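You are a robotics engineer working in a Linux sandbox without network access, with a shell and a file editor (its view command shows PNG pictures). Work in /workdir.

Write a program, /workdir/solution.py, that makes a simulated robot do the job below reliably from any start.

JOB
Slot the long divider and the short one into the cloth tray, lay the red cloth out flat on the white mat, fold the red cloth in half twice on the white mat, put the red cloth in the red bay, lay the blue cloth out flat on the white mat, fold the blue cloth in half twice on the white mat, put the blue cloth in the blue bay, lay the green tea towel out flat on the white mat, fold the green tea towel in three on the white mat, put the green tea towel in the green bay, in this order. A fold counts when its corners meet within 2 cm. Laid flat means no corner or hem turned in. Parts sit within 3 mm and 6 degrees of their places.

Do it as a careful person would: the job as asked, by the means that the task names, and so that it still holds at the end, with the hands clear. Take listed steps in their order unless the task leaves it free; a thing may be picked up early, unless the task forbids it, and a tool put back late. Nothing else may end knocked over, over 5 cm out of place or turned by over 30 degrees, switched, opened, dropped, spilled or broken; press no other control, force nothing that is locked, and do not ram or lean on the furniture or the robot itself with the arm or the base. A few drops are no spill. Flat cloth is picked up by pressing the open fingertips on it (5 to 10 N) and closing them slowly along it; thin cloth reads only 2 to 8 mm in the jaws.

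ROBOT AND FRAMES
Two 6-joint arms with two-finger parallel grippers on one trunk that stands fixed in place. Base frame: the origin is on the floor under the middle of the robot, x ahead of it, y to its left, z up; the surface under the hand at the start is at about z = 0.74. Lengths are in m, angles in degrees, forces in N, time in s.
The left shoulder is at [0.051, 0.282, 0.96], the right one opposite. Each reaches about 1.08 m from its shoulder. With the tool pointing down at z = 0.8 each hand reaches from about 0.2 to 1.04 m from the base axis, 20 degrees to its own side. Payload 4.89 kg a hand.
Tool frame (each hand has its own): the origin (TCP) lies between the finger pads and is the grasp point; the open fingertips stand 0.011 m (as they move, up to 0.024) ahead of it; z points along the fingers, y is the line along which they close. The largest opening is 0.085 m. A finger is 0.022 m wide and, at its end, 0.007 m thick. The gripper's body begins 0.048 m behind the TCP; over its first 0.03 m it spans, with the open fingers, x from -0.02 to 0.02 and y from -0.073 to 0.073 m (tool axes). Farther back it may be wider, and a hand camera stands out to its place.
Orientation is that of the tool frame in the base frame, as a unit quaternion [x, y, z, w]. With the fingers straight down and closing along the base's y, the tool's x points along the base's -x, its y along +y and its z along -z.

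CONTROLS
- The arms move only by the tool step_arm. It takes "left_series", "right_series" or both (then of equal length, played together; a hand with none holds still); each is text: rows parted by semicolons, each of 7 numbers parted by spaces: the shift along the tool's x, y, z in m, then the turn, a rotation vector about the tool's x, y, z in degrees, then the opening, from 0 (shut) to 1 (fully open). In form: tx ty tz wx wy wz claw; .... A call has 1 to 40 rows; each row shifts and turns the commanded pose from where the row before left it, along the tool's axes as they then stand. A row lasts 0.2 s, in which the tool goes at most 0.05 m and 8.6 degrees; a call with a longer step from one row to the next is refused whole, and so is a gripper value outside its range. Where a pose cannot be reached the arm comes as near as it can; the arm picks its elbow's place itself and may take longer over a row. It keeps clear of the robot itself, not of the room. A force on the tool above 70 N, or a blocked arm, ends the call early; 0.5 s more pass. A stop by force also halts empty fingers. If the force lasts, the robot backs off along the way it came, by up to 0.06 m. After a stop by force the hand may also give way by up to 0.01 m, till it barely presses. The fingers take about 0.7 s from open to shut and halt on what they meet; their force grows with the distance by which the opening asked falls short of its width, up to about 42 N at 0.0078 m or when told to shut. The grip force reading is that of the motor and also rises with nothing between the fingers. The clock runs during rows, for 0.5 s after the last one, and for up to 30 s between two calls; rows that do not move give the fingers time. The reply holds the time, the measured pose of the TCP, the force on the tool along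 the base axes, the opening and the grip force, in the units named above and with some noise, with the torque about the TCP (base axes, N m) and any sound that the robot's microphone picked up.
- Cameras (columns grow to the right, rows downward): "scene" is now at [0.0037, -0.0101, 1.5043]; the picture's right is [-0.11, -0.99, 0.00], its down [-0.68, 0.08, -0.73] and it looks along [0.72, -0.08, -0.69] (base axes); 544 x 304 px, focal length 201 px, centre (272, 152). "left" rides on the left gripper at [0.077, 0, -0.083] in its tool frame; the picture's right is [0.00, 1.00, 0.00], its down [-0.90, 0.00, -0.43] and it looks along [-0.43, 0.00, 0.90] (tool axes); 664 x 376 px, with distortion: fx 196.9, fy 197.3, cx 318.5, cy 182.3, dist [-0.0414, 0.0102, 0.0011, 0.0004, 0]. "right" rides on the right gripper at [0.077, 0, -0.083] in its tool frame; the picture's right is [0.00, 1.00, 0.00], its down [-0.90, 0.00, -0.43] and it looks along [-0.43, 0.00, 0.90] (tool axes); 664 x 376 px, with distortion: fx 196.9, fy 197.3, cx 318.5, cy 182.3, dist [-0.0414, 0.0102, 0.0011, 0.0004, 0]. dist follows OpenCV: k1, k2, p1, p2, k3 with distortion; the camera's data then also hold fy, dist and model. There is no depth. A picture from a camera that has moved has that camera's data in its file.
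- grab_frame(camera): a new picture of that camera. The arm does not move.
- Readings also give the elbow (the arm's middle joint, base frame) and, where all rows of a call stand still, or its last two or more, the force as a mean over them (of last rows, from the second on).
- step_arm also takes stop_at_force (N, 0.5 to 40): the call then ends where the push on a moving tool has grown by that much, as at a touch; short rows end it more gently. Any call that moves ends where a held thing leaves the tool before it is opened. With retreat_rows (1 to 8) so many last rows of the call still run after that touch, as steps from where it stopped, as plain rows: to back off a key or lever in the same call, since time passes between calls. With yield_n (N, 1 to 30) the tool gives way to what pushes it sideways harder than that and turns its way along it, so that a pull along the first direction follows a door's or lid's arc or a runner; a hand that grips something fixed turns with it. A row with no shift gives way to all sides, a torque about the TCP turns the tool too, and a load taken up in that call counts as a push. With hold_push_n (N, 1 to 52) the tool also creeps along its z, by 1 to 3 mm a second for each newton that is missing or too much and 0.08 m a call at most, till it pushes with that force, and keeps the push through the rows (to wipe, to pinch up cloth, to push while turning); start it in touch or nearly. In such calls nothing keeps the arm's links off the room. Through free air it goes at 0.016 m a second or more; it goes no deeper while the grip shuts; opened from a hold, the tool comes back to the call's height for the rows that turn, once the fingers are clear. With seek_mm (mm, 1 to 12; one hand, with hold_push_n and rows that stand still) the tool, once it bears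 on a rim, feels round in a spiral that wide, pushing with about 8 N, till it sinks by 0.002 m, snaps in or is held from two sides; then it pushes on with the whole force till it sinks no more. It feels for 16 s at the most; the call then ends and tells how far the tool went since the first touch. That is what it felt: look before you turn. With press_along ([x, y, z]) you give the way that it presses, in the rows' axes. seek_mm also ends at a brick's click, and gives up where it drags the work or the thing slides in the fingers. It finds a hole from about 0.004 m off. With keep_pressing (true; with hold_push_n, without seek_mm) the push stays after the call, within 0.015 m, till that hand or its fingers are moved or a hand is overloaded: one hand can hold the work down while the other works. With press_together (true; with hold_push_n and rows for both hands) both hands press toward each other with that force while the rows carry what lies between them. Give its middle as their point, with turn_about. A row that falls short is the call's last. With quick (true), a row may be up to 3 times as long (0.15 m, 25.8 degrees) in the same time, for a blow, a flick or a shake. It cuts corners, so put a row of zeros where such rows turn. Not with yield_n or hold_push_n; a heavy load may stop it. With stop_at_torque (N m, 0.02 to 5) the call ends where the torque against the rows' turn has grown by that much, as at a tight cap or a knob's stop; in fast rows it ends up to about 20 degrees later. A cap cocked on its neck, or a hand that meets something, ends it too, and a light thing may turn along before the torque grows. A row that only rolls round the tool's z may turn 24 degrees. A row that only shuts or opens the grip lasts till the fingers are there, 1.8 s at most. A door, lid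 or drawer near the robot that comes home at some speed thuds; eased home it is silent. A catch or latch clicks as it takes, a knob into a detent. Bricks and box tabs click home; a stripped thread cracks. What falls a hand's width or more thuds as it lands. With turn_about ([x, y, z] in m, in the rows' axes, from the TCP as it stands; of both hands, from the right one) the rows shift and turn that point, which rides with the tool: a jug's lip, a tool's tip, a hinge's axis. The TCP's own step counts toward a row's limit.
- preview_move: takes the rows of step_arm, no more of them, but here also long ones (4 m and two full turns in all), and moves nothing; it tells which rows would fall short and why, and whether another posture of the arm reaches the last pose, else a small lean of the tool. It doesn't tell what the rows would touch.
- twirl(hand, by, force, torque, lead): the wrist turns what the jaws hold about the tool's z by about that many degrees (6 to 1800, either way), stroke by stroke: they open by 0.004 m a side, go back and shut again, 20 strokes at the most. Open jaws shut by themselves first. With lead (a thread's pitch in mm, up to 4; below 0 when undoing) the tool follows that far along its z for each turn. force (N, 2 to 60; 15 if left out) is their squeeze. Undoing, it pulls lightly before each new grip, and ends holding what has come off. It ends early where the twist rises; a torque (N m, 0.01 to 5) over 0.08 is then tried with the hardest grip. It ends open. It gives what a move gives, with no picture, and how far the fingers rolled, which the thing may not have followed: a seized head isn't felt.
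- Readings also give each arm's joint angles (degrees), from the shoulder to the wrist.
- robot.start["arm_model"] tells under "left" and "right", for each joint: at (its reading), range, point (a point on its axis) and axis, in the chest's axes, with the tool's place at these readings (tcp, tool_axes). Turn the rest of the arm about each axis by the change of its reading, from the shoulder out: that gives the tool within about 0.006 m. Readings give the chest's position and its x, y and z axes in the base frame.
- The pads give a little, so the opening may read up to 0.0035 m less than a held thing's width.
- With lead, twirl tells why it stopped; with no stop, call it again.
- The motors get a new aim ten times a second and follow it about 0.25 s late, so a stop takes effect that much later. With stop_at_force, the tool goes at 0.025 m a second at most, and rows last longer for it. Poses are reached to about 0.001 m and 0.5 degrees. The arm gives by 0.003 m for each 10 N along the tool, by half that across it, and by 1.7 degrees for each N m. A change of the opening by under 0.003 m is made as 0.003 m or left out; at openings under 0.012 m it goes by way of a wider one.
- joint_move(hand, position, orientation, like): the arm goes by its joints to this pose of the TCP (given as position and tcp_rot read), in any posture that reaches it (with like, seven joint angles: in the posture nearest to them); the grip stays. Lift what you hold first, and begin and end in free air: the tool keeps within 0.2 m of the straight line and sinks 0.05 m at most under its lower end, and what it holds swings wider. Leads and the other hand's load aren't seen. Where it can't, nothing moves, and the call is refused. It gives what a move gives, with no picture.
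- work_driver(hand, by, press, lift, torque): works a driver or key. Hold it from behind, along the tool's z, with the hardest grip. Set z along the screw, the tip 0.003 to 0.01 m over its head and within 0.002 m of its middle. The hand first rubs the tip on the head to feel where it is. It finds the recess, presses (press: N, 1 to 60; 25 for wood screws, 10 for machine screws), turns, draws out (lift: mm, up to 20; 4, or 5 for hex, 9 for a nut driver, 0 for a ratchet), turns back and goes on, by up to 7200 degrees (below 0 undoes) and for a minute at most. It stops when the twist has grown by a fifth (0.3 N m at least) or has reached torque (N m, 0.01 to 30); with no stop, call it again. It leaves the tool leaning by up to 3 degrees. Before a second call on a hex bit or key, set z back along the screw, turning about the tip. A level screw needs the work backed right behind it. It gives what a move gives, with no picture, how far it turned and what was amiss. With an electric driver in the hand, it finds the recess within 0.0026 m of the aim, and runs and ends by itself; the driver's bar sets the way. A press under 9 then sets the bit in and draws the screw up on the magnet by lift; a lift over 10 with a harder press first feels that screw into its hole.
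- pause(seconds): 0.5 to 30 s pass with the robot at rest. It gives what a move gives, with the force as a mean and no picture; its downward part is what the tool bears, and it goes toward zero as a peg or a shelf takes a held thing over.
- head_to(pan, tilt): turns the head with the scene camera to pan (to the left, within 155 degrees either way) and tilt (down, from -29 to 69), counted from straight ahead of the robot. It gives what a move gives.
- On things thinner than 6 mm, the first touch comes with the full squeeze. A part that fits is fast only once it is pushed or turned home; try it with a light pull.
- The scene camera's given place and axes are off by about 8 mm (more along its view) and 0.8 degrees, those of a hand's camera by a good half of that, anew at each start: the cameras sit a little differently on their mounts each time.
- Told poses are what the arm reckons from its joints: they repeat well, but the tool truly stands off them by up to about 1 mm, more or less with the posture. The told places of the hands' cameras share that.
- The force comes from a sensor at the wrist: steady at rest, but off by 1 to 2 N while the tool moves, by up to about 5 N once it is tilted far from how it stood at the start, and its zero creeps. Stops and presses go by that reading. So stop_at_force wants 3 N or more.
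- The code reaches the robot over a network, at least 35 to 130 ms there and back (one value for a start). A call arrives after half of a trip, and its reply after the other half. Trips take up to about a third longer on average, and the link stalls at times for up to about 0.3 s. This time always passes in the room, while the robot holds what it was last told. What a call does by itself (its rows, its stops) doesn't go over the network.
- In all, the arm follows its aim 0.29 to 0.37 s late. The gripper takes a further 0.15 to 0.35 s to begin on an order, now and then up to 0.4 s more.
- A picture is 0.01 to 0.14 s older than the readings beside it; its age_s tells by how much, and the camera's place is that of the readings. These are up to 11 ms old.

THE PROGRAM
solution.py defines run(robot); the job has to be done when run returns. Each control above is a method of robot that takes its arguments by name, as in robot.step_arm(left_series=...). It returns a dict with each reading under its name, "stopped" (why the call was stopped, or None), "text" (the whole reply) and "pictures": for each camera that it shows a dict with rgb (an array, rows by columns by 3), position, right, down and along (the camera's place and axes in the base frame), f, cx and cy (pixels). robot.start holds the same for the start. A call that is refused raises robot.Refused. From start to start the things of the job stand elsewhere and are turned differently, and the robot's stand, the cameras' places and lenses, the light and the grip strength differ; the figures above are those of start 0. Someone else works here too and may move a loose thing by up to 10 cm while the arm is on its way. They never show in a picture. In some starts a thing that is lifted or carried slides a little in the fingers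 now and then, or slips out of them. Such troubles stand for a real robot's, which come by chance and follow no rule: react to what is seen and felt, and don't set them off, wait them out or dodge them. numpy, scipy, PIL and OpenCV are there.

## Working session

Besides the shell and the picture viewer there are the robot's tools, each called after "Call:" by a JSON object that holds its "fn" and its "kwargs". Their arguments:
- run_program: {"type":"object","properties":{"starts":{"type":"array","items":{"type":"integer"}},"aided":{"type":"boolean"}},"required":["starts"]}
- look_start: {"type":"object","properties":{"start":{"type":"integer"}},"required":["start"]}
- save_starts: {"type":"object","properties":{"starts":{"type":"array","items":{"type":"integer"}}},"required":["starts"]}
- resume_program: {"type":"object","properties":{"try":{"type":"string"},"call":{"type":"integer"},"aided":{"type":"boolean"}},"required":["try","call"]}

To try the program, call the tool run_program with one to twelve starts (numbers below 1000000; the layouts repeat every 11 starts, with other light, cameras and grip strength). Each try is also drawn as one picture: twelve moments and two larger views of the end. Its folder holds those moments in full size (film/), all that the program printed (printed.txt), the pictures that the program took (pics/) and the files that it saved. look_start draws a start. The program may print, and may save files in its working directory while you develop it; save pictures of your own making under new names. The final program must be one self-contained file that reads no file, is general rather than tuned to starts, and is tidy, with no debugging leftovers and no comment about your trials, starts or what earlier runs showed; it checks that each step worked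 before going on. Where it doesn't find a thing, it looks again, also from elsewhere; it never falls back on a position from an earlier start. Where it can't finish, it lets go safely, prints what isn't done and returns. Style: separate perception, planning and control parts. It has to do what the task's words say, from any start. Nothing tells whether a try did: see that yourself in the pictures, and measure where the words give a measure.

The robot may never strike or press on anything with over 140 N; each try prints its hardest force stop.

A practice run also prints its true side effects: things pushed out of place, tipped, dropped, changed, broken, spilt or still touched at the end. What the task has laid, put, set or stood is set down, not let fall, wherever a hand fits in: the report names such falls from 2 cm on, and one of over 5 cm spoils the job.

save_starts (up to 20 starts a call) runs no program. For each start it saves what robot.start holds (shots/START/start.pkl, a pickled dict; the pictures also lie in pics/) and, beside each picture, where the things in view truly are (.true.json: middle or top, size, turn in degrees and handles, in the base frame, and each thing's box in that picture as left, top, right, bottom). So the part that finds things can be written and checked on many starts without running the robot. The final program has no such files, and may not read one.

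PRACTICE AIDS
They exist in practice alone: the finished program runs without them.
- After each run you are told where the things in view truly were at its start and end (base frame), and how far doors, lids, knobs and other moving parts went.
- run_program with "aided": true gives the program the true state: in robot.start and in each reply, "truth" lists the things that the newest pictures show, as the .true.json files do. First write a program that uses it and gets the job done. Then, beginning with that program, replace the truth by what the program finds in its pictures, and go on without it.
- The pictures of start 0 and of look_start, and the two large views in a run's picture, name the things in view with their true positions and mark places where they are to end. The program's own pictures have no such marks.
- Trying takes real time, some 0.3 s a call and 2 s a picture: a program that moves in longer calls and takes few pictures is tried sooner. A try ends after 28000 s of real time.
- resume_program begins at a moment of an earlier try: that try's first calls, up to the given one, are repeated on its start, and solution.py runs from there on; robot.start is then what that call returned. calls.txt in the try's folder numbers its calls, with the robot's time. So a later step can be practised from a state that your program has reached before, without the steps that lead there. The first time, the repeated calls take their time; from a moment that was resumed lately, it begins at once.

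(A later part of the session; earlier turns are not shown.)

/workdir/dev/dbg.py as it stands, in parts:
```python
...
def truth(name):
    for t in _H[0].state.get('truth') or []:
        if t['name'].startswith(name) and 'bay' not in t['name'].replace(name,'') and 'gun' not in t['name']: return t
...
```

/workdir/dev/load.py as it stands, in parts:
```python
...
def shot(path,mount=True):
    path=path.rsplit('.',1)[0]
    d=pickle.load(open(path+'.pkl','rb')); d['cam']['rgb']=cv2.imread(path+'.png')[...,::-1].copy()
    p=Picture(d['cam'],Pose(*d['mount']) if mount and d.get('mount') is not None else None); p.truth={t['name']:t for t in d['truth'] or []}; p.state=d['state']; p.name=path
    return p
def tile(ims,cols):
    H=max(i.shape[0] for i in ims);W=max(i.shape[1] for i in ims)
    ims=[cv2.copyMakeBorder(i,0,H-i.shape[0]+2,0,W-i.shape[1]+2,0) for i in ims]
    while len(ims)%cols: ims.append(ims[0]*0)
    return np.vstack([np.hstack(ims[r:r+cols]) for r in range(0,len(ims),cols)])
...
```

View /workdir/v/a.png

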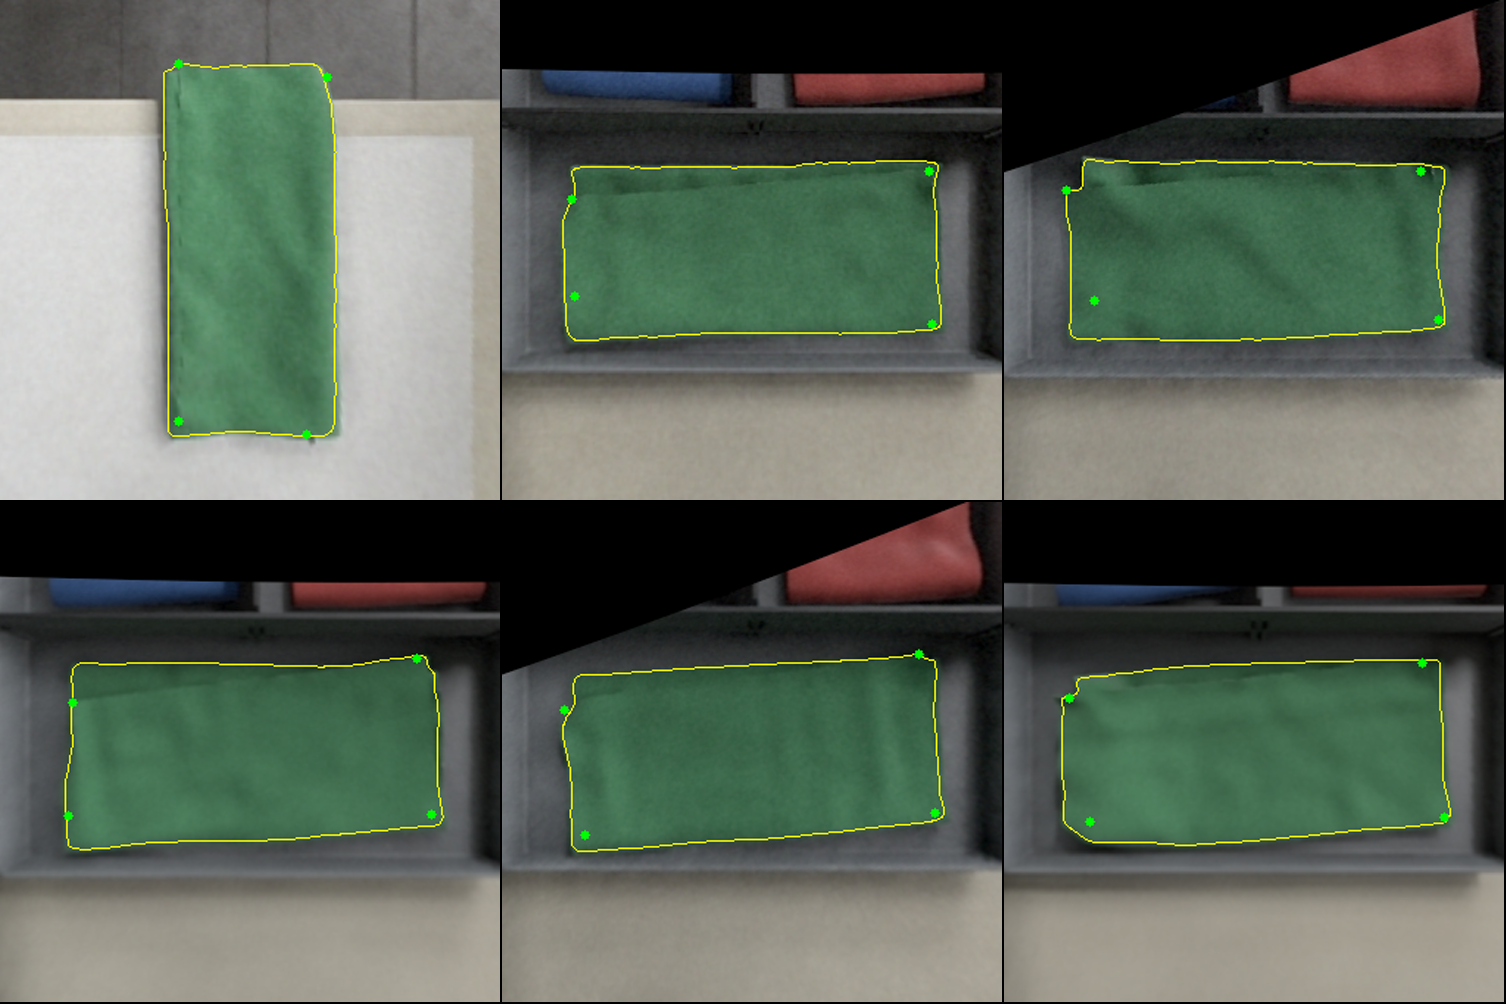

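```bash
cd /workdir; for d in runs/052_* runs/048_* runs/049* runs/041_* runs/040_*; do grep -q "RES bay green" $d/log.txt && echo "$d $(grep -B22 'RES bay green' $d/log.txt | grep -E 'PLAN edge' | tail -1 | sed 's/.*end//' | cut -c1-70) mat $(grep -B22 'RES bay green' $d/log.txt | grep 'RES L3' | tail -1 | sed 's/.*sides//' | cut -c1-22) bay $(grep 'RES bay green' $d/log.txt | tail -1| sed 's/.*sides//' | cut -c1-22)"; done; cut -c1-200 runs/052_start147/log.txt | sed -n 8,110p
```

```text
runs/052_start132  {'r': (array([ 0.851, -0.344,  0.783]), 30, -90)} mat  [238, 105, 245, 85]   bay  [241, 106, 241, 85]  
runs/052_start134  {'r': (array([ 0.857, -0.439,  0.782]), 33, -118)} mat  [243, 105, 241, 97]   bay  [245, 106, 244, 100] 
runs/052_start135  {'r': (array([ 0.852, -0.344,  0.783]), 30, -90)} mat  [232, 90, 246, 102]   bay  [236, 77, 247, 106]  
runs/052_start136  {'r': (array([ 0.852, -0.291,  0.783]), 30, -90)} mat  [240, 105, 241, 102]  bay  [234, 77, 241, 102]  
runs/052_start137  {'r': (array([ 0.851, -0.341,  0.783]), 30, -90)} mat  [243, 101, 243, 87]   bay  [244, 104, 244, 66]  
runs/052_start139  {'r': (array([ 0.852, -0.343,  0.783]), 30, -90)} mat  [243, 101, 243, 109]  bay  [244, 106, 244, 102] 
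runs/052_start140  {'r': (array([ 0.851, -0.291,  0.783]), 30, -90)} mat  [237, 105, 244, 94]   bay  [238, 109, 244, 86]  
runs/052_start142  {'r': (array([ 0.853, -0.34 ,  0.783]), 30, -90)} mat  [241, 102, 240, 97]   bay  [237, 104, 244, 97]  
runs/041_start0  {'r': (array([ 0.851, -0.343,  0.783]), 30, -90)} mat  [220, 104, 224, 106]  bay  [220, 103, 241, 85]  
runs/041_start10  {'r': (array([ 0.852, -0.345,  0.783]), 30, -90)} mat  [242, 98, 223, 86]  [ bay  [242, 92, 223, 90]  [
runs/041_start2  {'r': (array([ 0.857, -0.442,  0.782]), 33, -118)} mat  [237, 91, 220, 93]  [ bay  [242, 82, 217, 92]  [
runs/041_start3  {'r': (array([ 0.852, -0.346,  0.783]), 30, -90)} mat  [235, 104, 220, 91]   bay  [238, 109, 223, 85]  
runs/041_start5  {'r': (array([ 0.85 , -0.345,  0.783]), 30, -90)} mat  [225, 93, 237, 100]   bay  [229, 93, 242, 88]  [
runs/041_start7  {'r': (array([ 0.852, -0.343,  0.783]), 30, -90)} mat  [222, 103, 243, 105]  bay  [243, 108, 244, 88]  
runs/041_start8  {'r': (array([ 0.851, -0.294,  0.783]), 30, -90)} mat  [233, 91, 233, 86]  [ bay  [230, 87, 232, 99]  [
runs/040_start113  {'r': (array([ 0.852, -0.347,  0.783]), 30, -90)} mat   RES L3 green 544 max bay   RES bay green 558 ma
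runs/040_start114  {'r': (array([ 0.852, -0.298,  0.783]), 30, -90)} mat   RES L3 green 725 max bay   RES bay green 739 ma
runs/040_start115  mat  bay   RES bay green 1005 m
runs/040_start117  {'r': (array([ 0.851, -0.345,  0.783]), 30, -90)} mat   RES L3 green 631 max bay   RES bay green 645 ma
runs/040_start118  {'r': (array([ 0.854, -0.296,  0.783]), 30, -90)} mat   RES L3 green 905 max bay   RES bay green 919 ma
runs/040_start119  {'r': (array([ 0.856, -0.645,  0.782]), 33, -118)} mat   RES L3 green 787 max bay   RES bay green 801 ma
runs/040_start121  {'r': (array([ 0.854, -0.344,  0.783]), 30, -90)} mat   RES L3 green 555 max bay   RES bay green 569 ma
runs/040_start123  {'r': (array([ 0.853, -0.441,  0.783]), 30, -90)} mat   RES L3 green 746 max bay   RES bay green 763 ma
[8] step_arm  2s t=11.5 r:[0.717 0.08  0.892] o=0.0851 F=[0.1, -0.5, 1.5]  
[9] grab_frame right 1s t=11.5  
[10] step_arm  2s t=13.9 r:[ 0.631 -0.09   1.002] o=0.0851 F=[0.2, -0.9, 1.2]  
[11] grab_frame right 1s t=13.9  
[12] step_arm  3s t=18.2 r:[ 0.718 -0.04   0.942] o=0.0851 F=[-0.3, -0.1, 1.1]  
[13] grab_frame right 2s t=18.2  
[14] step_arm  4s t=22.7 r:[ 0.48  -0.361  1.02 ] o=0.0851 F=[-0.1, 0.8, 0.9]  
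[15] step_arm  5s t=27.4 l:[ 0.718 -0.019  1.042] o=0.0851 F=[0.4, 0.1, -0.2]  
[16] grab_frame left 1s t=27.4  
[17] step_arm  2s t=30.4 l:[ 0.719 -0.139  0.872] o=0.0851 F=[0.5, -0.2, -0.1]  
[18] grab_frame left 1s t=30.4  
[19] step_arm  2s t=32.8 l:[0.719 0.101 0.892] o=0.0851 F=[0.5, -0.2, 0.1]  
[20] grab_frame left 1s t=32.8  
[21] step_arm  2s t=35.3 l:[0.635 0.037 1.002] o=0.0851 F=[2.4, -0.1, 0.4]  
[22] grab_frame left 1s t=35.3  
[23] step_arm  4s t=39.6 l:[ 0.718 -0.02   0.942] o=0.0851 F=[0.3, 0.1, 0.1]  
[24] grab_frame left 1s t=39.6  
[25] step_arm  4s t=43.0 l:[0.479 0.36  1.021] o=0.0851 F=[0.6, -0.6, -0.1]  
[26] step_arm  4s t=47.0 r:[ 0.774 -0.402  0.888] o=0.0851 F=[0.1, -0.3, 1.6]  
[27] grab_frame right 1s t=47.0  
[28] step_arm  2s t=50.6 r:[ 0.77  -0.406  0.888] o=0.0851 F=[0.3, -0.5, 0.6]  
[29] grab_frame right 1s t=50.6  
[30] step_arm  2s t=54.2 r:[ 0.736 -0.4    1.002] o=0.0851 F=[0.4, -0.3, 0.3]  
[31] grab_frame right 1s t=54.2  
[32] step_arm  2s t=56.8 r:[ 0.479 -0.361  1.02 ] o=0.0851 F=[0.6, 0.1, 1.6]  
[33] step_arm  2s t=60.0 l:[0.87  0.284 1.002] o=0.0851 F=[1.5, -0.1, 0.0]  
[34] grab_frame left 1s t=60.0  
[35] step_arm  2s t=62.4 l:[0.864 0.168 1.003] o=0.0851 F=[0.9, -0.3, 0.4]  
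[36] grab_frame left 1s t=62.4  
[37] step_arm  3s t=66.0 l:[0.897 0.272 0.895] o=0.0851 F=[1.6, -0.6, 0.5]  
[38] grab_frame left 1s t=66.0  
[39] step_arm  2s t=68.5 l:[0.954 0.294 0.913] o=0.0851 F=[1.0, -0.2, 0.0]  
[40] grab_frame left 1s t=68.5  
[41] step_arm  2s t=71.6 r:[ 0.48 -0.36  1.02] o=0.0851 F=[0.2, 0.2, 1.5]  
[42] step_arm  3s t=75.7 l:[0.969 0.398 0.842] o=0.0851 F=[1.6, 0.1, 0.3]  
[43] grab_frame left 1s t=75.7  
[44] step_arm  2s t=78.1 l:[0.968 0.377 0.812] o=0.0308 F=[1.1, 0.6, 0.1]  
[45] step_arm  2s t=80.3 l:[0.969 0.357 0.782] o=0.0308 F=[1.6, 0.2, 0.3]  
[46] step_arm  2s t=83.2 l:[0.968 0.359 0.783] o=0.0123 F=[1.0, 0.1, 0.2]  
[47] step_arm  2s t=84.8 l:[0.968 0.359 0.783] o=0.0033 F=[1.2, 0.4, 0.5]  
[48] step_arm  3s t=86.7 l:[0.968 0.358 0.806] o=0.0033 F=[1.4, 0.4, -0.6]  
[49] step_arm  2s t=88.1 l:[0.943 0.362 0.883] o=0.0 F=[1.3, 0.2, 0.1] stopped in row 5 (left hand): the held thing left the tool; the commanded pose is now the measured one 
  SETBACK the left hand does not hold the long divider
[50] step_arm  2s t=90.1 l:[0.943 0.391 0.924] o=0.026 F=[1.1, 0.2, 0.2]  
[51] step_arm  1s t=91.4 r:[ 0.48 -0.36  1.07] o=0.0851 F=[0.4, -0.9, 0.9]  
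[52] step_arm  1s t=92.5 r:[ 0.48 -0.36  1.02] o=0.0851 F=[0.7, -0.6, 2.0]  
[53] step_arm  5s t=97.2 l:[0.8   0.358 1.002] o=0.0847 F=[2.0, 0.2, 0.3]  
[54] grab_frame left 1s t=97.2  
[55] step_arm  2s t=99.6 l:[0.795 0.241 1.002] o=0.0847 F=[0.8, -0.3, 0.5]  
[56] grab_frame left 1s t=99.6  
[57] step_arm  3s t=103.2 l:[0.906 0.261 0.889] o=0.0847 F=[1.1, -0.3, 1.0]  
[58] grab_frame left 1s t=103.2  
[59] step_arm  2s t=105.7 l:[0.963 0.286 0.906] o=0.0847 F=[0.8, -0.2, 0.2]  
[60] grab_frame left 1s t=105.7  
[61] step_arm  2s t=108.1 r:[ 0.48 -0.36  1.02] o=0.0851 F=[0.1, -0.5, 1.1]  
[62] step_arm  1s t=110.0 l:[0.866 0.327 1.033] o=0.0847 F=[1.2, 0.0, 0.4]  
[63] grab_frame left 1s t=110.0  
[64] step_arm  2s t=112.4 l:[0.865 0.266 1.032] o=0.0847 F=[0.7, 0.0, 0.3]  
[65] grab_frame left 1s t=112.4  
[66] step_arm  2s t=116.0 l:[0.919 0.261 0.876] o=0.0847 F=[1.4, -0.5, 0.8]  
[67] grab_frame left 1s t=116.0  
[68] step_arm  1s t=118.5 l:[0.962 0.291 0.891] o=0.0847 F=[1.7, -0.1, 0.7]  
[69] grab_frame left 1s t=118.5  
[70] step_arm  4s t=123.4 r:[ 0.48 -0.36  1.02] o=0.0851 F=[0.5, -0.2, 0.5]  
[71] step_arm  3s t=126.3 l:[0.983 0.301 0.789] o=0.0 F=[0.6, 0.0, 0.6]  
[72] step_arm  2s t=128.0 l:[0.983 0.301 0.778] o=0.0 F=[0.9, -0.5, 0.4]  
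[73] step_arm  1s t=129.7 l:[0.983 0.3   0.777] o=0.0 F=[0.5, 0.3, 0.9]  
[74] step_arm  1s t=131.4 l:[0.983 0.301 0.776] o=0.0 F=[0.7, 0.4, 0.5]  
[75] step_arm  1s t=133.2 l:[0.983 0.3   0.775] o=0.0 F=[0.5, 0.3, 0.7]  
[76] step_arm  1s t=134.9 l:[0.983 0.301 0.774] o=0.0 F=[0.8, 0.2, 0.6]  
[77] step_arm  1s t=136.6 l:[0.983 0.3   0.773] o=0.0 F=[1.1, 0.0, 0.7]  
[78] step_arm  2s t=138.3 l:[0.983 0.301 0.773] o=0.0 F=[1.2, 0.2, 2.2]  
[79] step_arm  4s t=142.0 l:[0.966 0.319 0.811] o=0.0 F=[0.7, 0.0, 0.2]  
[80] step_arm  1s t=142.9 r:[ 0.48  -0.36   1.019] o=0.0851 F=[0.4, -0.1, 1.0]  
[81] step_arm  2s t=145.2 l:[0.846 0.347 1.002] o=0.0851 F=[2.0, -0.3, 0.4]  
[82] grab_frame left 1s t=145.2  
[83] step_arm  2s t=147.6 l:[0.841 0.23  1.002] o=0.0851 F=[1.0, 0.0, 0.7]  
[84] grab_frame left 1s t=147.6  
[85] step_arm  2s t=151.2 l:[0.882 0.264 0.901] o=0.0851 F=[1.0, -0.8, 0.7]  
[86] grab_frame left 1s t=151.2  
[87] step_arm  2s t=153.6 l:[0.94  0.289 0.917] o=0.0851 F=[0.7, -0.2, 0.7]  
[88] grab_frame left 1s t=153.6  
[89] step_arm  2s t=156.0 r:[ 0.48 -0.36  1.02] o=0.0851 F=[0.8, -0.3, 1.3]  
[90] step_arm  2s t=157.9 l:[0.912 0.318 1.033] o=0.0851 F=[0.7, 0.0, 0.4]  
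[91] grab_frame left 1s t=157.9  
[92] step_arm  2s t=160.3 l:[0.909 0.255 1.032] o=0.0851 F=[0.3, -0.2, 0.5]  
[93] grab_frame left 1s t=160.3  
[94] step_arm  2s t=163.9 l:[0.903 0.278 0.878] o=0.0851 F=[1.6, -1.0, 0.9]  
[95] grab_frame left 1s t=163.9  
[96] step_arm  2s t=166.3 l:[0.945 0.31  0.893] o=0.0851 F=[1.1, -0.3, 0.3]  
[97] grab_frame left 1s t=166.3  
[98] step_arm  2s t=169.0 r:[ 0.479 -0.36   1.02 ] o=0.0851 F=[0.9, 0.2, 1.3]  
[99] step_arm  4s t=174.1 l:[0.971 0.359 0.77 ] o=0.0651 F=[0.2, 0.1, 0.3]  
[100] step_arm  2s t=175.8 l:[0.97  0.359 0.758] o=0.0651 F=[0.5, 0.1, 0.3]  
[101] step_arm  2s t=177.6 l:[0.97  0.36  0.758] o=0.0651 F=[-0.6, 0.6, 2.7]  
[102] step_arm  4s t=180.6 l:[0.97  0.359 0.761] o=0.0504 F=[-0.1, 0.2, 2.7]  
[103] step_arm  4s t=183.9 l:[0.945 0.363 0.879] o=0.0504 F=[0.4, 0.1, -0.5]  
[104] step_arm  1s t=184.8 r:[ 0.481 -0.36   1.019] o=0.0851 F=[0.1, -0.4, 0.7]  
[105] step_arm  6s t=189.3 l:[0.784 0.009 0.876] o=0.0499 F=[2.7, 0.1, 0.2]  
[106] step_arm  4s t=192.4 r:[ 0.75  -0.052  0.974] o=0.0851 F=[0.5, -0.6, 1.6]  
[107] grab_frame right 1s t=192.4  
[108] step_arm  3s t=194.8 r:[ 0.759 -0.045  0.976] o=0.0851 F=[-0.2, -1.2, 1.1]  GAP 0.038 (18, 20)
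[109] grab_frame right 1s t=194.8  GAP 0.038 (18, 20)
```

```bash
cd /workdir; cat dev/p4c_parts.py
```

```text
class Tray:
    """Keeps track of where the loose tray stands."""

    def __init__(self, mover, bench):
        self.mover = mover
        self.pose = Pose(at_height(bench.mat + turn(UP, bench.yaw)[:2, :2] @ [0.03, -0.37], TABLE_Z), turn(UP, bench.yaw))

    def bay(self, colour):
        return self.pose @ Pose(at_height(BAYS[colour], 0.0), np.eye(3))

    def nearest(self, xy):
        """The place within the tray's walls that is nearest to this one."""
        return (self.pose @ np.clip(self.pose.inverse() @ at_height(xy, TABLE_Z), -TRAY_HALF, TRAY_HALF))[:2]

    def look(self, colours, bearings=(-35, 40)):
        """Updates the pose from the labels of these colours; returns the pictures."""
        pictures = []
        for yaw, distance in [(yaw, 0.24) for yaw in bearings] + [(0, 0.36), (70, 0.3), (-70, 0.3)]:
            pictures += self.mover.look_at("right", self.pose.p, [yaw, yaw - 15, yaw + 15], distance=distance, steepness=72)
            pose = len(pictures) >= len(bearings) and find_tray(pictures, self.pose, colours)
            if pose:
                self.pose = pose
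                return pictures
        raise Setback("the tray was not found")


class DividerHandler:
    """Finds the dividers, picks them up, passes them to the right hand and slots them into the tray."""

    def __init__(self, hands, mover, bench, tray):
        self.hands, self.mover, self.bench, self.tray = hands, mover, bench, tray
        self.reach = mover.reach
        self.planner = DividerPlanner(self.reach, bench)
        self.grip = None            # how the divider in work is held
        self.last_seen = {}         # where each divider was when a hand last had it
        self.pictures = []          # the newest close pictures of a divider that is in no hand
        self.draws = 0              # how often a lying divider has been drawn aside; -1 after a grip on it has failed

    def look_at_face(self, side, pose, askew=0.0, **how):
        facing = wrap(bearing(pose.R[:, 0]) + 90, 180)
        return self.mover.look_at(side, pose.p, [facing + askew + k for k in (0, 15, -15, 30, -30, 50, -50)], **how)

    def search(self, divider, middle, lying):
        """The pose of a divider near a place, seen first from afar and then from close by, or None."""
        side = SIDES[bool(lying and middle[1] < self.bench.mat[1] + 0.05)]
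        self.mover.rest(other_side(side))
        pictures = [p for yaw in (-25, 20) for p in self.mover.look_at(side, middle, [yaw, yaw - 20, yaw + 20], distance=0.4,
                                                                       steepness=65 if lying else 50)]
        tried = []
        for rough, _ in pictures and find_divider(pictures, divider, middle, 0.25, lying):
            if all(length((rough.p - place)[:2]) > 0.05 for place in tried):
                tried.append(rough.p)
                close = self.look_at_face(side, rough, 20, steepness=42) + self.look_at_face(side, rough, -20, steepness=80 if lying else 66)
                for pose, sure in close and find_divider(close, divider, rough.p, 0.12, lying):
                    if sure and 0.58 < pose.p[0] < 1.2 and abs(pose.p[1] - self.bench.mat[1]) < 0.52:
                        self.pictures = close
                        return ribs_down(close, divider, pose) if lying else pose
        return None

    def locate(self, divider):
        """The pose of a divider that is in no hand."""
        places = [(self.bench.mat + shift, False) for shift in ([0.27, 0.25], [0.24, 0.33], [0.3, 0.1], [0.05, 0.0])]
        if divider.name in self.last_seen:
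            near = self.last_seen[divider.name][:2]
            if length(near - self.tray.pose.p[:2]) < TRAY_HALF and self.seated(divider):
                return self.tray.pose @ divider.seat
            places = [(near + shift, lying) for shift in ([0, 0], [0.04, 0.08]) for lying in (False, True)] + places[:1]
        for middle, lying in places:
            pose = self.search(divider, at_height(middle, TABLE_Z), lying)
            if pose:
                return pose
        raise Setback(f"the {divider.name} was not found")

    def has_hold(self, grip):
        low, high = (0.04, 0.055) if grip.on_edges else (0.0008, 0.006)
        return low < self.hands.opening(grip.side) < high

    def held_pose(self):
        return self.hands.pose(self.grip.side) @ self.grip.tool.inverse()

    def check_hold(self, divider):
        self.last_seen[divider.name] = self.held_pose().p
        if not self.has_hold(self.grip):
            raise Setback(f"the {self.grip.side} hand does not hold the {divider.name}")

    def close_on(self, divider, grip, seen, held):
        """Brings the open fingers over the top edge of a divider that is seen at one pose and shuts them for holding it at another."""
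        hands, side, tool = self.hands, grip.side, held @ grip.tool
        claw = side + "_claw"
        self.mover.go({side: tool.backed(0.07)}, settle=True, **{claw: 1.0})
        if not top_edge_shows(hands.look(side), divider, seen):
            raise Setback(f"the {divider.name} is no longer where it was")
        hands.move({claw: 0.36}, {side: tool.backed(0.034)}, dict(rows=2))
        if hands.move({side: tool.backed(-0.002)}, stop_at_force=5):
            hands.move({side: tool.backed(0.07)})
            raise Setback(f"the fingers met something on their way to the {divider.name}")
        hands.move({side: tool, claw: 0.15, "rows": 5}, dict(rows=3))
        hands.move({claw: 0.0})

    def carry(self, divider, tools, speed=0.14):
        stopped = self.hands.move(*[{self.grip.side: tool, "speed": speed} for tool in tools], dict(rows=2))
        self.check_hold(divider)
        if stopped:
            raise Setback(f"carrying the {divider.name} was cut short: {stopped}")

    def measure(self, divider):
        """Corrects the grip by what the other hand's camera sees."""
        grip, pose, pictures = self.grip, self.held_pose(), []
        spread = [0.01, 0.005, 0, 5, 0, 6] if grip.on_edges else [0.01, 0, 0.01, 0, 6, 0]
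        for askew in (0, 25, -25, 50, -50):
            pictures += self.look_at_face(other_side(grip.side), pose, askew, distance=0.2, steepness=75 if grip.on_edges else 45)
            self.check_hold(divider)
            seen, agree = fit_pose(pictures[-2:], [divider.panel], pose, spread, (0.03, 0.012, 0.006, 0.003, 0.002))
            if np.fmax(agree[1], agree[3]) > 0.6 and agree[2] > 0.6 and len(pictures) > grip.on_edges:
                self.grip = Grip(grip.side, seen.inverse() @ self.hands.pose(grip.side))
                return
        raise Setback(f"the {divider.name} is not to be seen in the hand")

    def pick_standing(self, divider, pose):
        in_stand = pose.p[2] > TABLE_Z + (PLATE_HEIGHT + STAND_FLOOR) / 2 and length(pose.p - self.tray.pose.p) > TRAY_HALF
        grip, poses = self.planner.pick(divider, pose, in_stand)
        self.mover.rest(other_side(grip.side))
        self.close_on(divider, grip, pose, poses[0])
        self.grip = grip
        self.check_hold(divider)
        self.carry(divider, [pose @ grip.tool for pose in poses[1:3]], speed=0.04)
        self.carry(divider, [poses[3] @ grip.tool])

    def draw_free(self, divider, pose, is_bare):
        side, tool, shift = self.planner.draw_free(divider, pose, self.tray.pose, is_bare)
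        push = self.mover.touch({side: tool}, 0.0, slack=0.006)[side]
        self.hands.nudge({side: [((push - 5) / ARM_STIFFNESS * UP, 0.0)] + [(shift / 12, 0.0)] * 12 + [(0.04 * UP, 0.0)]})
        self.draws = max(self.draws, 0) + 1

    def pick_lying(self, divider, pose):
        """Takes a lying divider by its edges; where the fingers cannot get round it, only draws it to a freer place."""
        def is_bare(places):
            return self.draws > 2 or shows_bare(self.pictures, places, divider, pose)

        self.last_seen[divider.name] = pose.p
        plan = self.draws >= 0 and self.planner.pick_lying(divider, pose, self.tray.pose, is_bare)
        if not plan:
            return self.draw_free(divider, pose, is_bare)
        (side, tool), hands, self.draws = plan, self.hands, -1
        push = self.mover.touch({side: tool}, EDGE_CLAW)[side]
        claws = np.linspace(EDGE_CLAW, PLATE_HEIGHT / MAX_OPENING, 5)
        shifts = push / ARM_STIFFNESS / 4 * UP - np.diff(finger_reach(claws))[:, None] * tool.R[:, 2]
        hands.nudge({side: list(zip(shifts, claws[1:])) + [(0 * UP, 0.43)] * 4})
        self.grip = Grip(side, pose.inverse() @ hands.pose(side))
        self.check_hold(divider)
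        self.draws = 0
        self.carry(divider, [pose @ self.grip.tool for pose in self.planner.lifted(self.grip, pose)], speed=0.06)

    def hand_over(self, divider):
        """Passes the divider to the other hand."""
        giver = self.grip.side
        self.mover.rest(other_side(giver))
        for _ in range(3):
            plan = self.planner.handover(divider, self.grip, self.held_pose())
            if plan is None:
                raise Setback(f"the {divider.name} cannot be passed on")
            way, take = plan
            self.carry(divider, way)
            expected = self.held_pose()
            self.measure(divider)
            if length(expected.p - self.held_pose().p) < 0.012:
                break
        self.close_on(divider, take, self.held_pose(), self.held_pose())
        if not self.has_hold(take):
            raise Setback(f"the {take.side} hand missed the {divider.name}")
        self.hands.move({giver + "_claw": self.hands.opening(giver) / MAX_OPENING + 0.35}, {giver: self.hands.pose(giver).backed(0.07)})
        self.grip = take

    def feel_down(self, divider, aim):
        """Lowers the divider past the rim step by step; returns None if it is in, else the end (1 or -1; 0 for both) that met something."""
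        hands, side = self.hands, self.grip.side
        for height in (0.037, 0.036):
            self.carry(divider, [aim.raised(height) @ self.grip.tool], speed=0.05)
        force, torque = hands.force(side), hands.torque(side)
        for height in (0.031, 0.029, 0.027, 0.024, 0.02):
            hands.nudge({side: [((aim.p[2] + height - self.held_pose().p[2]) * UP, 0.0)] + [(0 * UP, 0.0)] * 3})
            push, twist = (hands.force(side) - force)[2], (hands.torque(side) - torque) @ aim.R[:, 1]
            if push > 5 or abs(twist) > 0.14:
                return -np.sign(twist) * (abs(twist) > 0.03 * push)
        return None

    def insert(self, divider):
        """Brings the divider over its slots, lowers it into them, trying beside its aim where it meets the rim, and lets go."""
        hands, side = self.hands, self.grip.side
        self.mover.rest(other_side(side))
        for _ in range(3):
            way, seat = self.planner.to_seat(divider, self.grip, self.held_pose(), self.tray.pose)
            self.carry(divider, way)
            pictures = [hands.look(side)]
            if tray_is_at(pictures[0], self.tray.pose):
                break
            self.carry(divider, [hands.pose(side).shifted([-0.04, 0.05, 0.04])])
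            self.tray.pose = find_tray(pictures + [hands.look(side)], self.tray.pose, list(BAYS)) or self.tray.pose
        along = 0.0
        for aside in (0.0, 0.0, 0.0, 0.0025, 0.0025, -0.0025, -0.0025):
            aim = seat.shifted(seat.R @ [along, aside, 0])
            end = self.feel_down(divider, aim)
            if end is None:
                break
            along -= 0.0015 * end
        else:
            raise Setback(f"the {divider.name} does not find its slots")
        hands.nudge({side: [(-0.002 * UP, 0.0)] * 14}, stop_at_force=10)
        self.check_hold(divider)
        if self.held_pose().p[2] - seat.p[2] > 0.004:
            raise Setback(f"the {divider.name} sticks in its slots")
        hands.move({side + "_claw": 0.3}, {side: hands.pose(side).raised(0.08)})
        self.grip = None

    def seated(self, divider):
        """Whether the divider is seen to stand at its seat."""
        facing = wrap(bearing((self.tray.pose @ divider.seat).R[:, 1]), 180)
        pictures = self.tray.look(list(BAYS), (-35, 40) if abs(facing) < 45 else (-70, 70))
        return stands_at(pictures, divider, self.tray.pose @ divider.seat)

    def regroup(self):
        """After a setback, lifts the hands clear; a hand that still holds the divider keeps it."""
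        hands = self.hands
        self.grip = self.grip if self.grip and self.has_hold(self.grip) else None
        for side in SIDES:
            pose, keeps = hands.pose(side), self.grip and self.grip.side == side
            if not keeps:
                hands.move({side + "_claw": max(hands.claw[side], hands.opening(side) / MAX_OPENING + 0.3)}, {side: pose.backed(0.05)})
            elif self.held_pose().p[2] < CARRY_Z - 0.01:
                hands.move({side: pose.raised(CARRY_Z - self.held_pose().p[2]), "speed": 0.06})

    def show(self, divider):
        """Brings the held divider upright over the mat, where the other hand's camera sees its face."""
        pose = self.held_pose()
        if length(pose.p - self.planner.meeting) > 0.13 or abs(pose.R[0, 1]) < 0.85:
            self.mover.rest(other_side(self.grip.side))
            self.carry(divider, self.planner.to_mat(self.grip, pose))

    def advance(self, divider):
        """Takes the next step with a divider; returns whether it is now in its slots."""
        if self.grip is None:
            pose = self.locate(divider)
            (self.pick_standing if abs(pose.R[2, 2]) > 0.8 else self.pick_lying)(divider, pose)
        elif not self.grip.suits_slotting():
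            self.hand_over(divider)
        else:
            self.show(divider)
            self.measure(divider)
            if self.grip.suits_slotting():
                self.insert(divider)
                return self.seated(divider)
        return False

    def put_down(self):
        """Sets a divider that is still held down on the mat."""
        if self.grip:
            hands, side = self.hands, self.grip.side
            self.mover.rest(other_side(side))
            hands.move(*[{side: tool, "speed": 0.14} for tool in self.planner.to_mat(self.grip, self.held_pose())])
            hands.move({side: hands.pose(side).raised(TABLE_Z - CARRY_Z)}, stop_at_force=4)
            hands.move({side + "_claw": 1.0}, {side: hands.pose(side).backed(0.08)})
            self.grip = None

    def slot(self, divider):
        """Slots one divider into the tray."""
        troubles = [f"the {divider.name} is not seen in its slots"]
        self.tray.look(list(BAYS), (0, 80, -80))
        for _ in range(30):
            try:
                if self.advance(divider):
                    return
            except Setback as setback:
                troubles.append(str(setback))
                self.regroup()
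                if troubles.count(str(setback)) == 6:
                    break
        self.put_down()
        raise Setback(troubles[-1])
```

```bash
cd /workdir; cut -c1-150 runs/052_start147/log.txt | sed -n 110,128p; cat > /tmp/t74.py <<'EOF'
exec(open('/workdir/dev/load.py').read())
ims=[]
for f in sorted(glob.glob('/workdir/runs/052_start147/g01[0-2]*_right.png'))[:6]:
    p=shot(f); print(f[-16:],{k:v for k,v in p.truth.get('long divider',{}).items() if k in('centre','yaw','size','quat','tilt')}); ims.append(cv2.imread(f))
cv2.imwrite('/workdir/v/a.png',tile(ims,2))
EOF
python /tmp/t74.py; cat dev/p2d_parts.py
```

```text
[109] grab_frame right 1s t=194.8  GAP 0.038 (18, 20)
[110] step_arm  5s t=197.4 l:[ 0.811 -0.001  0.873] o=0.0499 F=[1.8, 0.1, 0.0]  
[111] step_arm  3s t=199.7 r:[ 0.744 -0.055  0.975] o=0.0851 F=[0.2, 0.6, 0.9]  
[112] grab_frame right 1s t=199.7  
[113] step_arm  4s t=202.0 r:[ 0.755 -0.05   0.976] o=0.0851 F=[-0.1, 0.8, 0.7]  
[114] grab_frame right 1s t=202.0  
[115] step_arm  4s t=204.9 r:[ 0.734 -0.055  0.975] o=0.0851 F=[0.4, 0.1, 0.9]  
[116] grab_frame right 1s t=204.9  
[117] step_arm  6s t=209.0 r:[ 0.761 -0.041  0.975] o=0.0851 F=[-1.4, 0.4, 0.3]  
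[118] grab_frame right 1s t=209.0  
[119] step_arm  5s t=213.7 r:[ 0.723 -0.051  0.975] o=0.0851 F=[0.6, -0.6, 0.7]  
[120] grab_frame right 1s t=213.7  
  SETBACK the long divider is not to be seen in the hand
[121] step_arm  2s t=215.6 r:[ 0.724 -0.051  1.025] o=0.0851 F=[0.6, -1.3, 1.2]  
[122] step_arm  8s t=219.9 r:[ 0.479 -0.358  1.019] o=0.0851 F=[0.4, 0.3, 1.3]  
[123] step_arm  2s t=221.5 l:[ 0.811 -0.     0.873] o=0.0499 F=[1.5, 0.1, -0.1]  
[124] step_arm  5s t=224.6 r:[ 0.745 -0.055  0.976] o=0.0851 F=[-0.2, 0.3, 0.2]  
[125] grab_frame right 1s t=224.6  
[126] step_arm  3s t=226.9 r:[ 0.755 -0.049  0.975] o=0.0851 F=[0.4, -0.5, 0.5]  
/g0107_right.png {'centre': [0.739, -0.031, 0.866], 'size': [0.314, 0.013, 0.05], 'yaw': -149.0, 'tilt': 45}
/g0109_right.png {'centre': [0.739, -0.03, 0.866], 'size': [0.314, 0.013, 0.05], 'yaw': -149.0, 'tilt': 45}
/g0112_right.png {'centre': [0.756, -0.026, 0.866], 'size': [0.314, 0.013, 0.05], 'yaw': -166.0, 'tilt': 39}
/g0114_right.png {'centre': [0.756, -0.026, 0.866], 'size': [0.314, 0.013, 0.05], 'yaw': -166.0, 'tilt': 39}
/g0116_right.png {'centre': [0.756, -0.026, 0.866], 'size': [0.314, 0.013, 0.05], 'yaw': -166.0, 'tilt': 39}
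/g0118_right.png {'centre': [0.756, -0.026, 0.866], 'size': [0.314, 0.013, 0.05], 'yaw': -166.0, 'tilt': 39}


# --- Tray and dividers ---------------------------------------------------------------

PLATE_HEIGHT, PLATE_THICKNESS = 0.05, 0.003
TRAY_FLOOR, TRAY_RIM, STAND_FLOOR = 0.004, 0.035, 0.006     # heights over the table
TRAY_HALF = 0.16            # from the tray's middle to its walls
LABEL_SIZE = (0.040, 0.110)
BAYS = {"red": (-0.0775, 0.08), "blue": (-0.0775, -0.08), "green": (0.0815, 0.0)}   # a label lies in each bay's middle


@dataclass
class Panel:
    """A flat rectangle of a thing, by its corners in the thing's own frame; its colour may also be "dark"."""
    corners: np.ndarray
    colour: str
    thickness: float = 0.0

    def points(self, along, across):
        """A raster on the panel; along and across run from -1 to 1 between its edges."""
        a, b, _, d = self.corners
        return (b + d) / 2 + np.reshape(along, (1, -1, 1)) * (a - b) / 2 + np.reshape(across, (-1, 1, 1)) * (a - d) / 2


@dataclass
class Divider:
    """A plate whose x runs along it and whose z is up; seat is its place in the frame of the tray's floor."""
    name: str
    length: float
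    seat: Pose

    @property
    def panel(self):
        signs = np.array([[1, 0, 1], [-1, 0, 1], [-1, 0, -1], [1, 0, -1]])
        return Panel(signs * [self.length / 2, 0, PLATE_HEIGHT / 2], "dark", PLATE_THICKNESS)


DIVIDERS = (Divider("long divider", 0.314, Pose(np.array([0.004, 0, 0.025]), turn(UP, 90))),
            Divider("short divider", 0.158, Pose(np.array([-0.0773, 0, 0.025]), np.eye(3))))


def label(colour):
    signs = np.array([[1, 1, 0], [-1, 1, 0], [-1, -1, 0], [1, -1, 0]])
    return Panel(at_height(BAYS[colour], 0) + signs * at_height(LABEL_SIZE, 0) / 2, colour)


def clear_of_fingers(picture):
    """The part of a hand's picture that its own open fingers leave free, whatever it shows."""
    rows, columns = np.indices(picture.rgb.shape[:2])
    aside, down = abs(columns - picture.centre[0]) / picture.focal[0], (rows - picture.centre[1]) / picture.focal[1]
    return (down < 0.08) | ((down < 0.58) & ((aside < 0.18 + 0.5 * down) | (aside > 0.5 + 1.2 * down)))


def shade(picture):
    """How far each pixel is from black; a tint counts as brightness."""
    rgb = cv2.GaussianBlur(picture.rgb, (0, 0), 0.6)
    return np.where(clear_of_fingers(picture), 2.5 * rgb.max(axis=2) - 1.5 * rgb.min(axis=2) + 4, np.nan)


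def face_shade(picture, panel, pose):
    face = picture.sample(shade(picture), pose @ panel.points(np.linspace(-0.8, 0.8, 25), np.linspace(-0.7, 0.7, 7)), np.nan)
    return np.nanpercentile(face, 40) if np.isfinite(face).any() else np.nan


def likeness(picture, panel, pose):
    """An image that is near 1 where the picture shows the panel's colour, less elsewhere and nan where it is hidden."""
    if panel.colour != "dark":
        return np.where(clear_of_fingers(picture), np.clip(colour_score(picture.rgb, panel.colour) / 3.5, 0, 1), np.nan)
    return 1.5 - 0.5 * shade(picture) / np.maximum(face_shade(picture, panel, pose), 34)


def sight_edge(picture, image, a, b, centre, search):
    """Rays to where the image falls off going outward over the edge from a to b, and how many places were in view."""
    along = unit(b - a)
    spots = a + np.arange(0.007, length(b - a) - 0.006, 0.006)[:, None] * along
    outward = unit(np.cross(along, spots - picture.pose.p))
    outward *= np.sign(outward[0] @ (a - centre))
    step = length(centre - picture.pose.p) / picture.focal[0] / 3
    count = int(search / step) + 10
    points = spots[:, None] + outward[:, None] * (np.arange(-count, count + 1) * step)[None, :, None]
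    profiles = np.mean([picture.sample(image, points + shift * along, np.nan) for shift in (-0.002, 0, 0.002)], axis=0)
    falls = -ndimage.gaussian_filter1d(profiles, 2.0, axis=1, order=1)
    found, shown = [], np.isfinite(profiles[:, count - 7:count + 8]).all(axis=1)
    for k in np.flatnonzero(shown):
        profile, fall = profiles[k], np.nan_to_num(falls[k])
        inside, outside = np.fmax(np.roll(profile, 6), np.roll(profile, 9)), np.roll(profile, -6)
        fits = (inside > 0.55) & (inside - outside > 0.14) & (fall > np.maximum(np.roll(fall, 1), 0)) & (fall >= np.roll(fall, -1))
        fits[:9] = fits[-9:] = False
        if fits.any():
            index = int(np.argmax(fits * fall / (1 + (np.arange(len(fall)) / count - 1) ** 2)))
            found.append(unit(spots[k] + outward[k] * (peak_near(fall, index) - count) * step - picture.pose.p))
    return np.array(found), int(shown.sum())


def fit_pose(pictures, panels, pose, spread, searches=(0.012, 0.006, 0.003, 0.002)):
    """Moves a thing's pose until its panels' edges meet those in the pictures.

    spread tells how far it may shift along and turn about its own axes. Returns the pose and, for each edge,
    the share of its places in view that agree, which is nan where no picture shows it.
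    """
    edges = [(panel, k) for panel in panels for k in range(4)]
    spread, x = np.r_[spread, 0.0005], np.zeros(7)       # the last number is how far blur swells the panels

    def moved(x):
        return pose @ small_pose(x * spread)

    def placed(edge, x):
        panel, k = edges[edge]
        corners = moved(x) @ panel.corners
        return corners[k], corners[(k + 1) % 4], corners.mean(axis=0), panel

    def misses(sighting, x):
        edge, eye, rays = sighting
        a, b, centre, panel = placed(edge, x)
        outward = unit(np.cross(b - a, rays))
        outward *= np.sign(outward[0] @ (a - centre))
        return outward @ (a - eye) + x[6] * spread[6] + panel.thickness / 2 * abs(outward @ unit(np.cross(b - a, centre - a)))

    for search in searches:
        sightings, shown = [], np.zeros(len(edges))
        for picture, (number, panel) in itertools.product(pictures, enumerate(panels)):
            image = likeness(picture, panel, moved(x))
            for edge in range(4 * number, 4 * number + 4):
                rays, count = sight_edge(picture, image, *placed(edge, x)[:3], search + panel.thickness / 2)
                shown[edge] += count
                sightings += [(edge, picture.pose.p, rays)] * (len(rays) > 0)
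        if not sightings:
            return pose, np.where(shown > 2, 0.0, np.nan)
        x = optimize.least_squares(lambda x: np.concatenate([misses(s, x) / (search / 4) for s in sightings] + [x]),
                                   x, loss="soft_l1", max_nfev=25).x
    agree = np.zeros(len(edges))
    for sighting in sightings:
        agree[sighting[0]] += (abs(misses(sighting, x)) < 0.9 * searches[-1]).sum()
    return moved(x), np.where(shown > 2, agree / np.maximum(shown, 1), np.nan)


def best_matches(layers, grid, shapes, yaws, count=1):
    """(place, yaw) of the best matches of a pattern on a grid; shapes gives its weights, a function of x and y, for each layer."""
    cells, found = Grid((0.0, 0.0), 60.5 * grid.cell, grid.cell).points(0.0)[..., :2] + grid.cell / 2, []
    for yaw in yaws:
        x, y = np.moveaxis(cells @ turn(UP, yaw)[:2, :2], -1, 0)
        score = sum(cv2.filter2D(layer.astype(np.float32), -1, shape(x, y).astype(np.float32), borderType=cv2.BORDER_CONSTANT)
                    for layer, shape in zip(layers, shapes))
        for _ in range(count):
            _, top, _, pixel = cv2.minMaxLoc(score)
            found.append((top, grid.to_world(pixel), yaw))
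            cv2.circle(score, pixel, int(0.015 / grid.cell), -1.0, -1)
    matches = []
    for _, place, yaw in sorted(found, key=lambda match: -match[0]):
        if all(length(place - other) > 0.015 or abs(wrap(yaw - was, 180)) > 12 for other, was in matches):
            matches.append((place, yaw))
    return matches[:count]


def evenly(mask):
    return mask / max(mask.sum(), 1)


def find_tray(pictures, near, colours):
    """The pose of the tray's floor from the labels of these colours, or None."""
    grid, z = Grid(near.p, 0.27, 0.003), TABLE_Z + TRAY_FLOOR
    layers = [np.clip(colour_map(pictures, colour, grid.points(z))[0], 0, 2) for colour in colours]

    def shape(middle):
        def weights(x, y):
            beyond = np.maximum(abs(x - middle[0]) - LABEL_SIZE[0] / 2, abs(y - middle[1]) - LABEL_SIZE[1] / 2)
            return evenly(beyond < 0) - evenly((beyond > 0) & (beyond < 0.015))
        return weights

    (place, yaw), = best_matches(layers, grid, [shape(BAYS[c]) for c in colours], bearing(near.R[:, 0]) + np.arange(-30, 31, 3))
    pose, agree = fit_pose(pictures, [label(c) for c in colours], Pose(at_height(place, z), turn(UP, yaw)),
                           [0.01, 0.01, 0.001, 0, 0, 3], (0.005, 0.003, 0.002))
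    return Pose(at_height(pose.p, z), turn(UP, bearing(pose.R[:, 0]))) if (agree > 0.6).sum() > 1.5 * len(colours) else None


def tray_is_at(picture, tray):
    """Whether the labels that a picture shows lie where this pose of the tray has them."""
    seen, agree = fit_pose([picture], [label(c) for c in BAYS], tray, [0.005, 0.005, 0, 0, 0, 2], (0.004, 0.002))
    return (agree > 0.6).sum() >= 4 and length(seen.p - tray.p) < 0.003 and seen.angle_to(tray) < 1.2


def divider_guesses(pictures, divider, near, half, lying):
    """Rough poses for a standing or a lying divider within half of a place."""
    grid, end = Grid(near, half + divider.length / 2, 0.003), divider.length / 2
    images = [np.clip((135 - shade(p)) / 55, 0, 1) for p in pictures]

    def dark_at(heights):
        samples = np.array([p.sample(image, grid.points(TABLE_Z + z), np.nan) for p, image in zip(pictures, images) for z in heights])
        return np.nansum(samples, axis=0) / (np.isfinite(samples).sum(axis=0) + 0.2 * len(heights))

    def band(x, y, along, across):
        return evenly((abs(x) >= along[0]) & (abs(x) < along[1]) & (abs(y) >= across[0]) & (abs(y) < across[1]))

    def plate(width):
        return lambda x, y: band(x, y, (0, end), (0, width)) - 0.6 * band(x, y, (end + 0.004, end + 0.022), (0, width))

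    if lying:
        layers = [dark_at((0.008,))] * 2
        shapes = [plate(0.02), lambda x, y: -0.8 * band(x, y, (0, end), (0.029, 0.045))]
    else:
        layers = [dark_at((0.024, 0.034, 0.044)), dark_at((0.062, 0.068))]
        shapes = [plate(0.003), lambda x, y: -0.7 * band(x, y, (0, end), (0, 0.003))]
    return [Pose(at_height(place, TABLE_Z + (0.008 if lying else 0.028)), turn(UP, yaw) @ turn([1, 0, 0], 90 * lying))
            for place, yaw in best_matches(layers, grid, shapes, np.arange(0, 180, 3), count=3)]


def find_divider(pictures, divider, near, half, lying):
    """The poses that fit a divider's edges, the best first, each with whether it is beyond doubt."""
    fits = []
    for guess in divider_guesses(pictures, divider, near, half, lying):
        spread = [0.01, 0.01, 0.01, 12, 3, 5] if lying else [0.01, 0.01, 0.003, 0, 0, 3]
        pose, agree = fit_pose(pictures, [divider.panel], guess, spread, (0.012, 0.006, 0.003, 0.0025))
        top, foot, ends = np.nan_to_num([agree[0], agree[2], np.fmin(agree[1], agree[3])])
        if lying:       # the grey stand is of much the same size as a lying divider
            sure = min(ends, top, foot) > 0.25 and top + foot > 0.9 and any(face_shade(p, divider.panel, pose) < 76 for p in pictures)
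        else:
            sure = ends > 0.25 and top > 0.6 and abs(pose.p[2] - guess.p[2]) < 0.009
        fits.append((top + foot + np.nansum(agree[1::2]) + sure, pose, sure))
    return [(pose, sure) for score, pose, sure in sorted(fits, key=lambda fit: -fit[0]) if score > 0.6]


def ribs_down(pictures, divider, pose):
    """A lying divider's pose, turned so that the ribs at its middle, if it has any, are at its foot."""
    def unevenness(across):
        points = pose @ divider.panel.points(np.linspace(-0.1, 0.1, 33), across)
        return np.nansum([np.nan_to_num(p.sample(shade(p), points, np.nan).std(axis=1)) for p in pictures])

    heights = np.linspace(0.35, 0.8, 6)
    return pose if unevenness(-heights) >= unevenness(heights) else pose @ Pose(np.zeros(3), turn([0, 1, 0], 180))


def shows_bare(pictures, places, divider, pose):
    """Whether the pictures show the bright table or mat at these places, apart from a divider that lies at this pose."""
    covered = (abs(pose.inverse() @ places)[:, ::2] < [divider.length / 2 + 0.006, PLATE_HEIGHT / 2 + 0.006]).all(axis=1)
    return (covered | (np.max([p.sample(p.rgb.min(axis=2), places[None])[0] for p in pictures], axis=0) > 112)).all()


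def top_edge_shows(picture, divider, pose):
    """Whether a picture from close by shows a divider's dark edge where this pose has it."""
    line = pose @ divider.panel.points(np.linspace(-0.9, 0.9, 40), [0.9])
    levels = np.array([picture.sample(shade(picture), line + k * pose.R[:, 1], np.nan)[0] for k in np.arange(-6, 7) / 1000]).min(axis=0)
    return (levels > 135).sum() <= 0.35 * np.isfinite(levels).sum()


def stands_at(pictures, divider, pose):
    """Whether all of a divider's face shows darker at this pose than the tray's floor round about."""
    ratios = []
    for picture in pictures:
        face, beyond = (picture.sample(shade(picture), pose @ divider.panel.points(np.linspace(-0.8, 0.8, 30), across), np.nan)
                        for across in (np.linspace(-0.5, 0.6, 5), np.r_[-3:-1.6:4j, 1.6:3:4j]))
        if np.isfinite(face).mean() > 0.5:
            ratios.append(np.nanpercentile(face, 80) / np.nanpercentile(beyond, 70))
    return bool(ratios) and min(ratios) < 0.72
```

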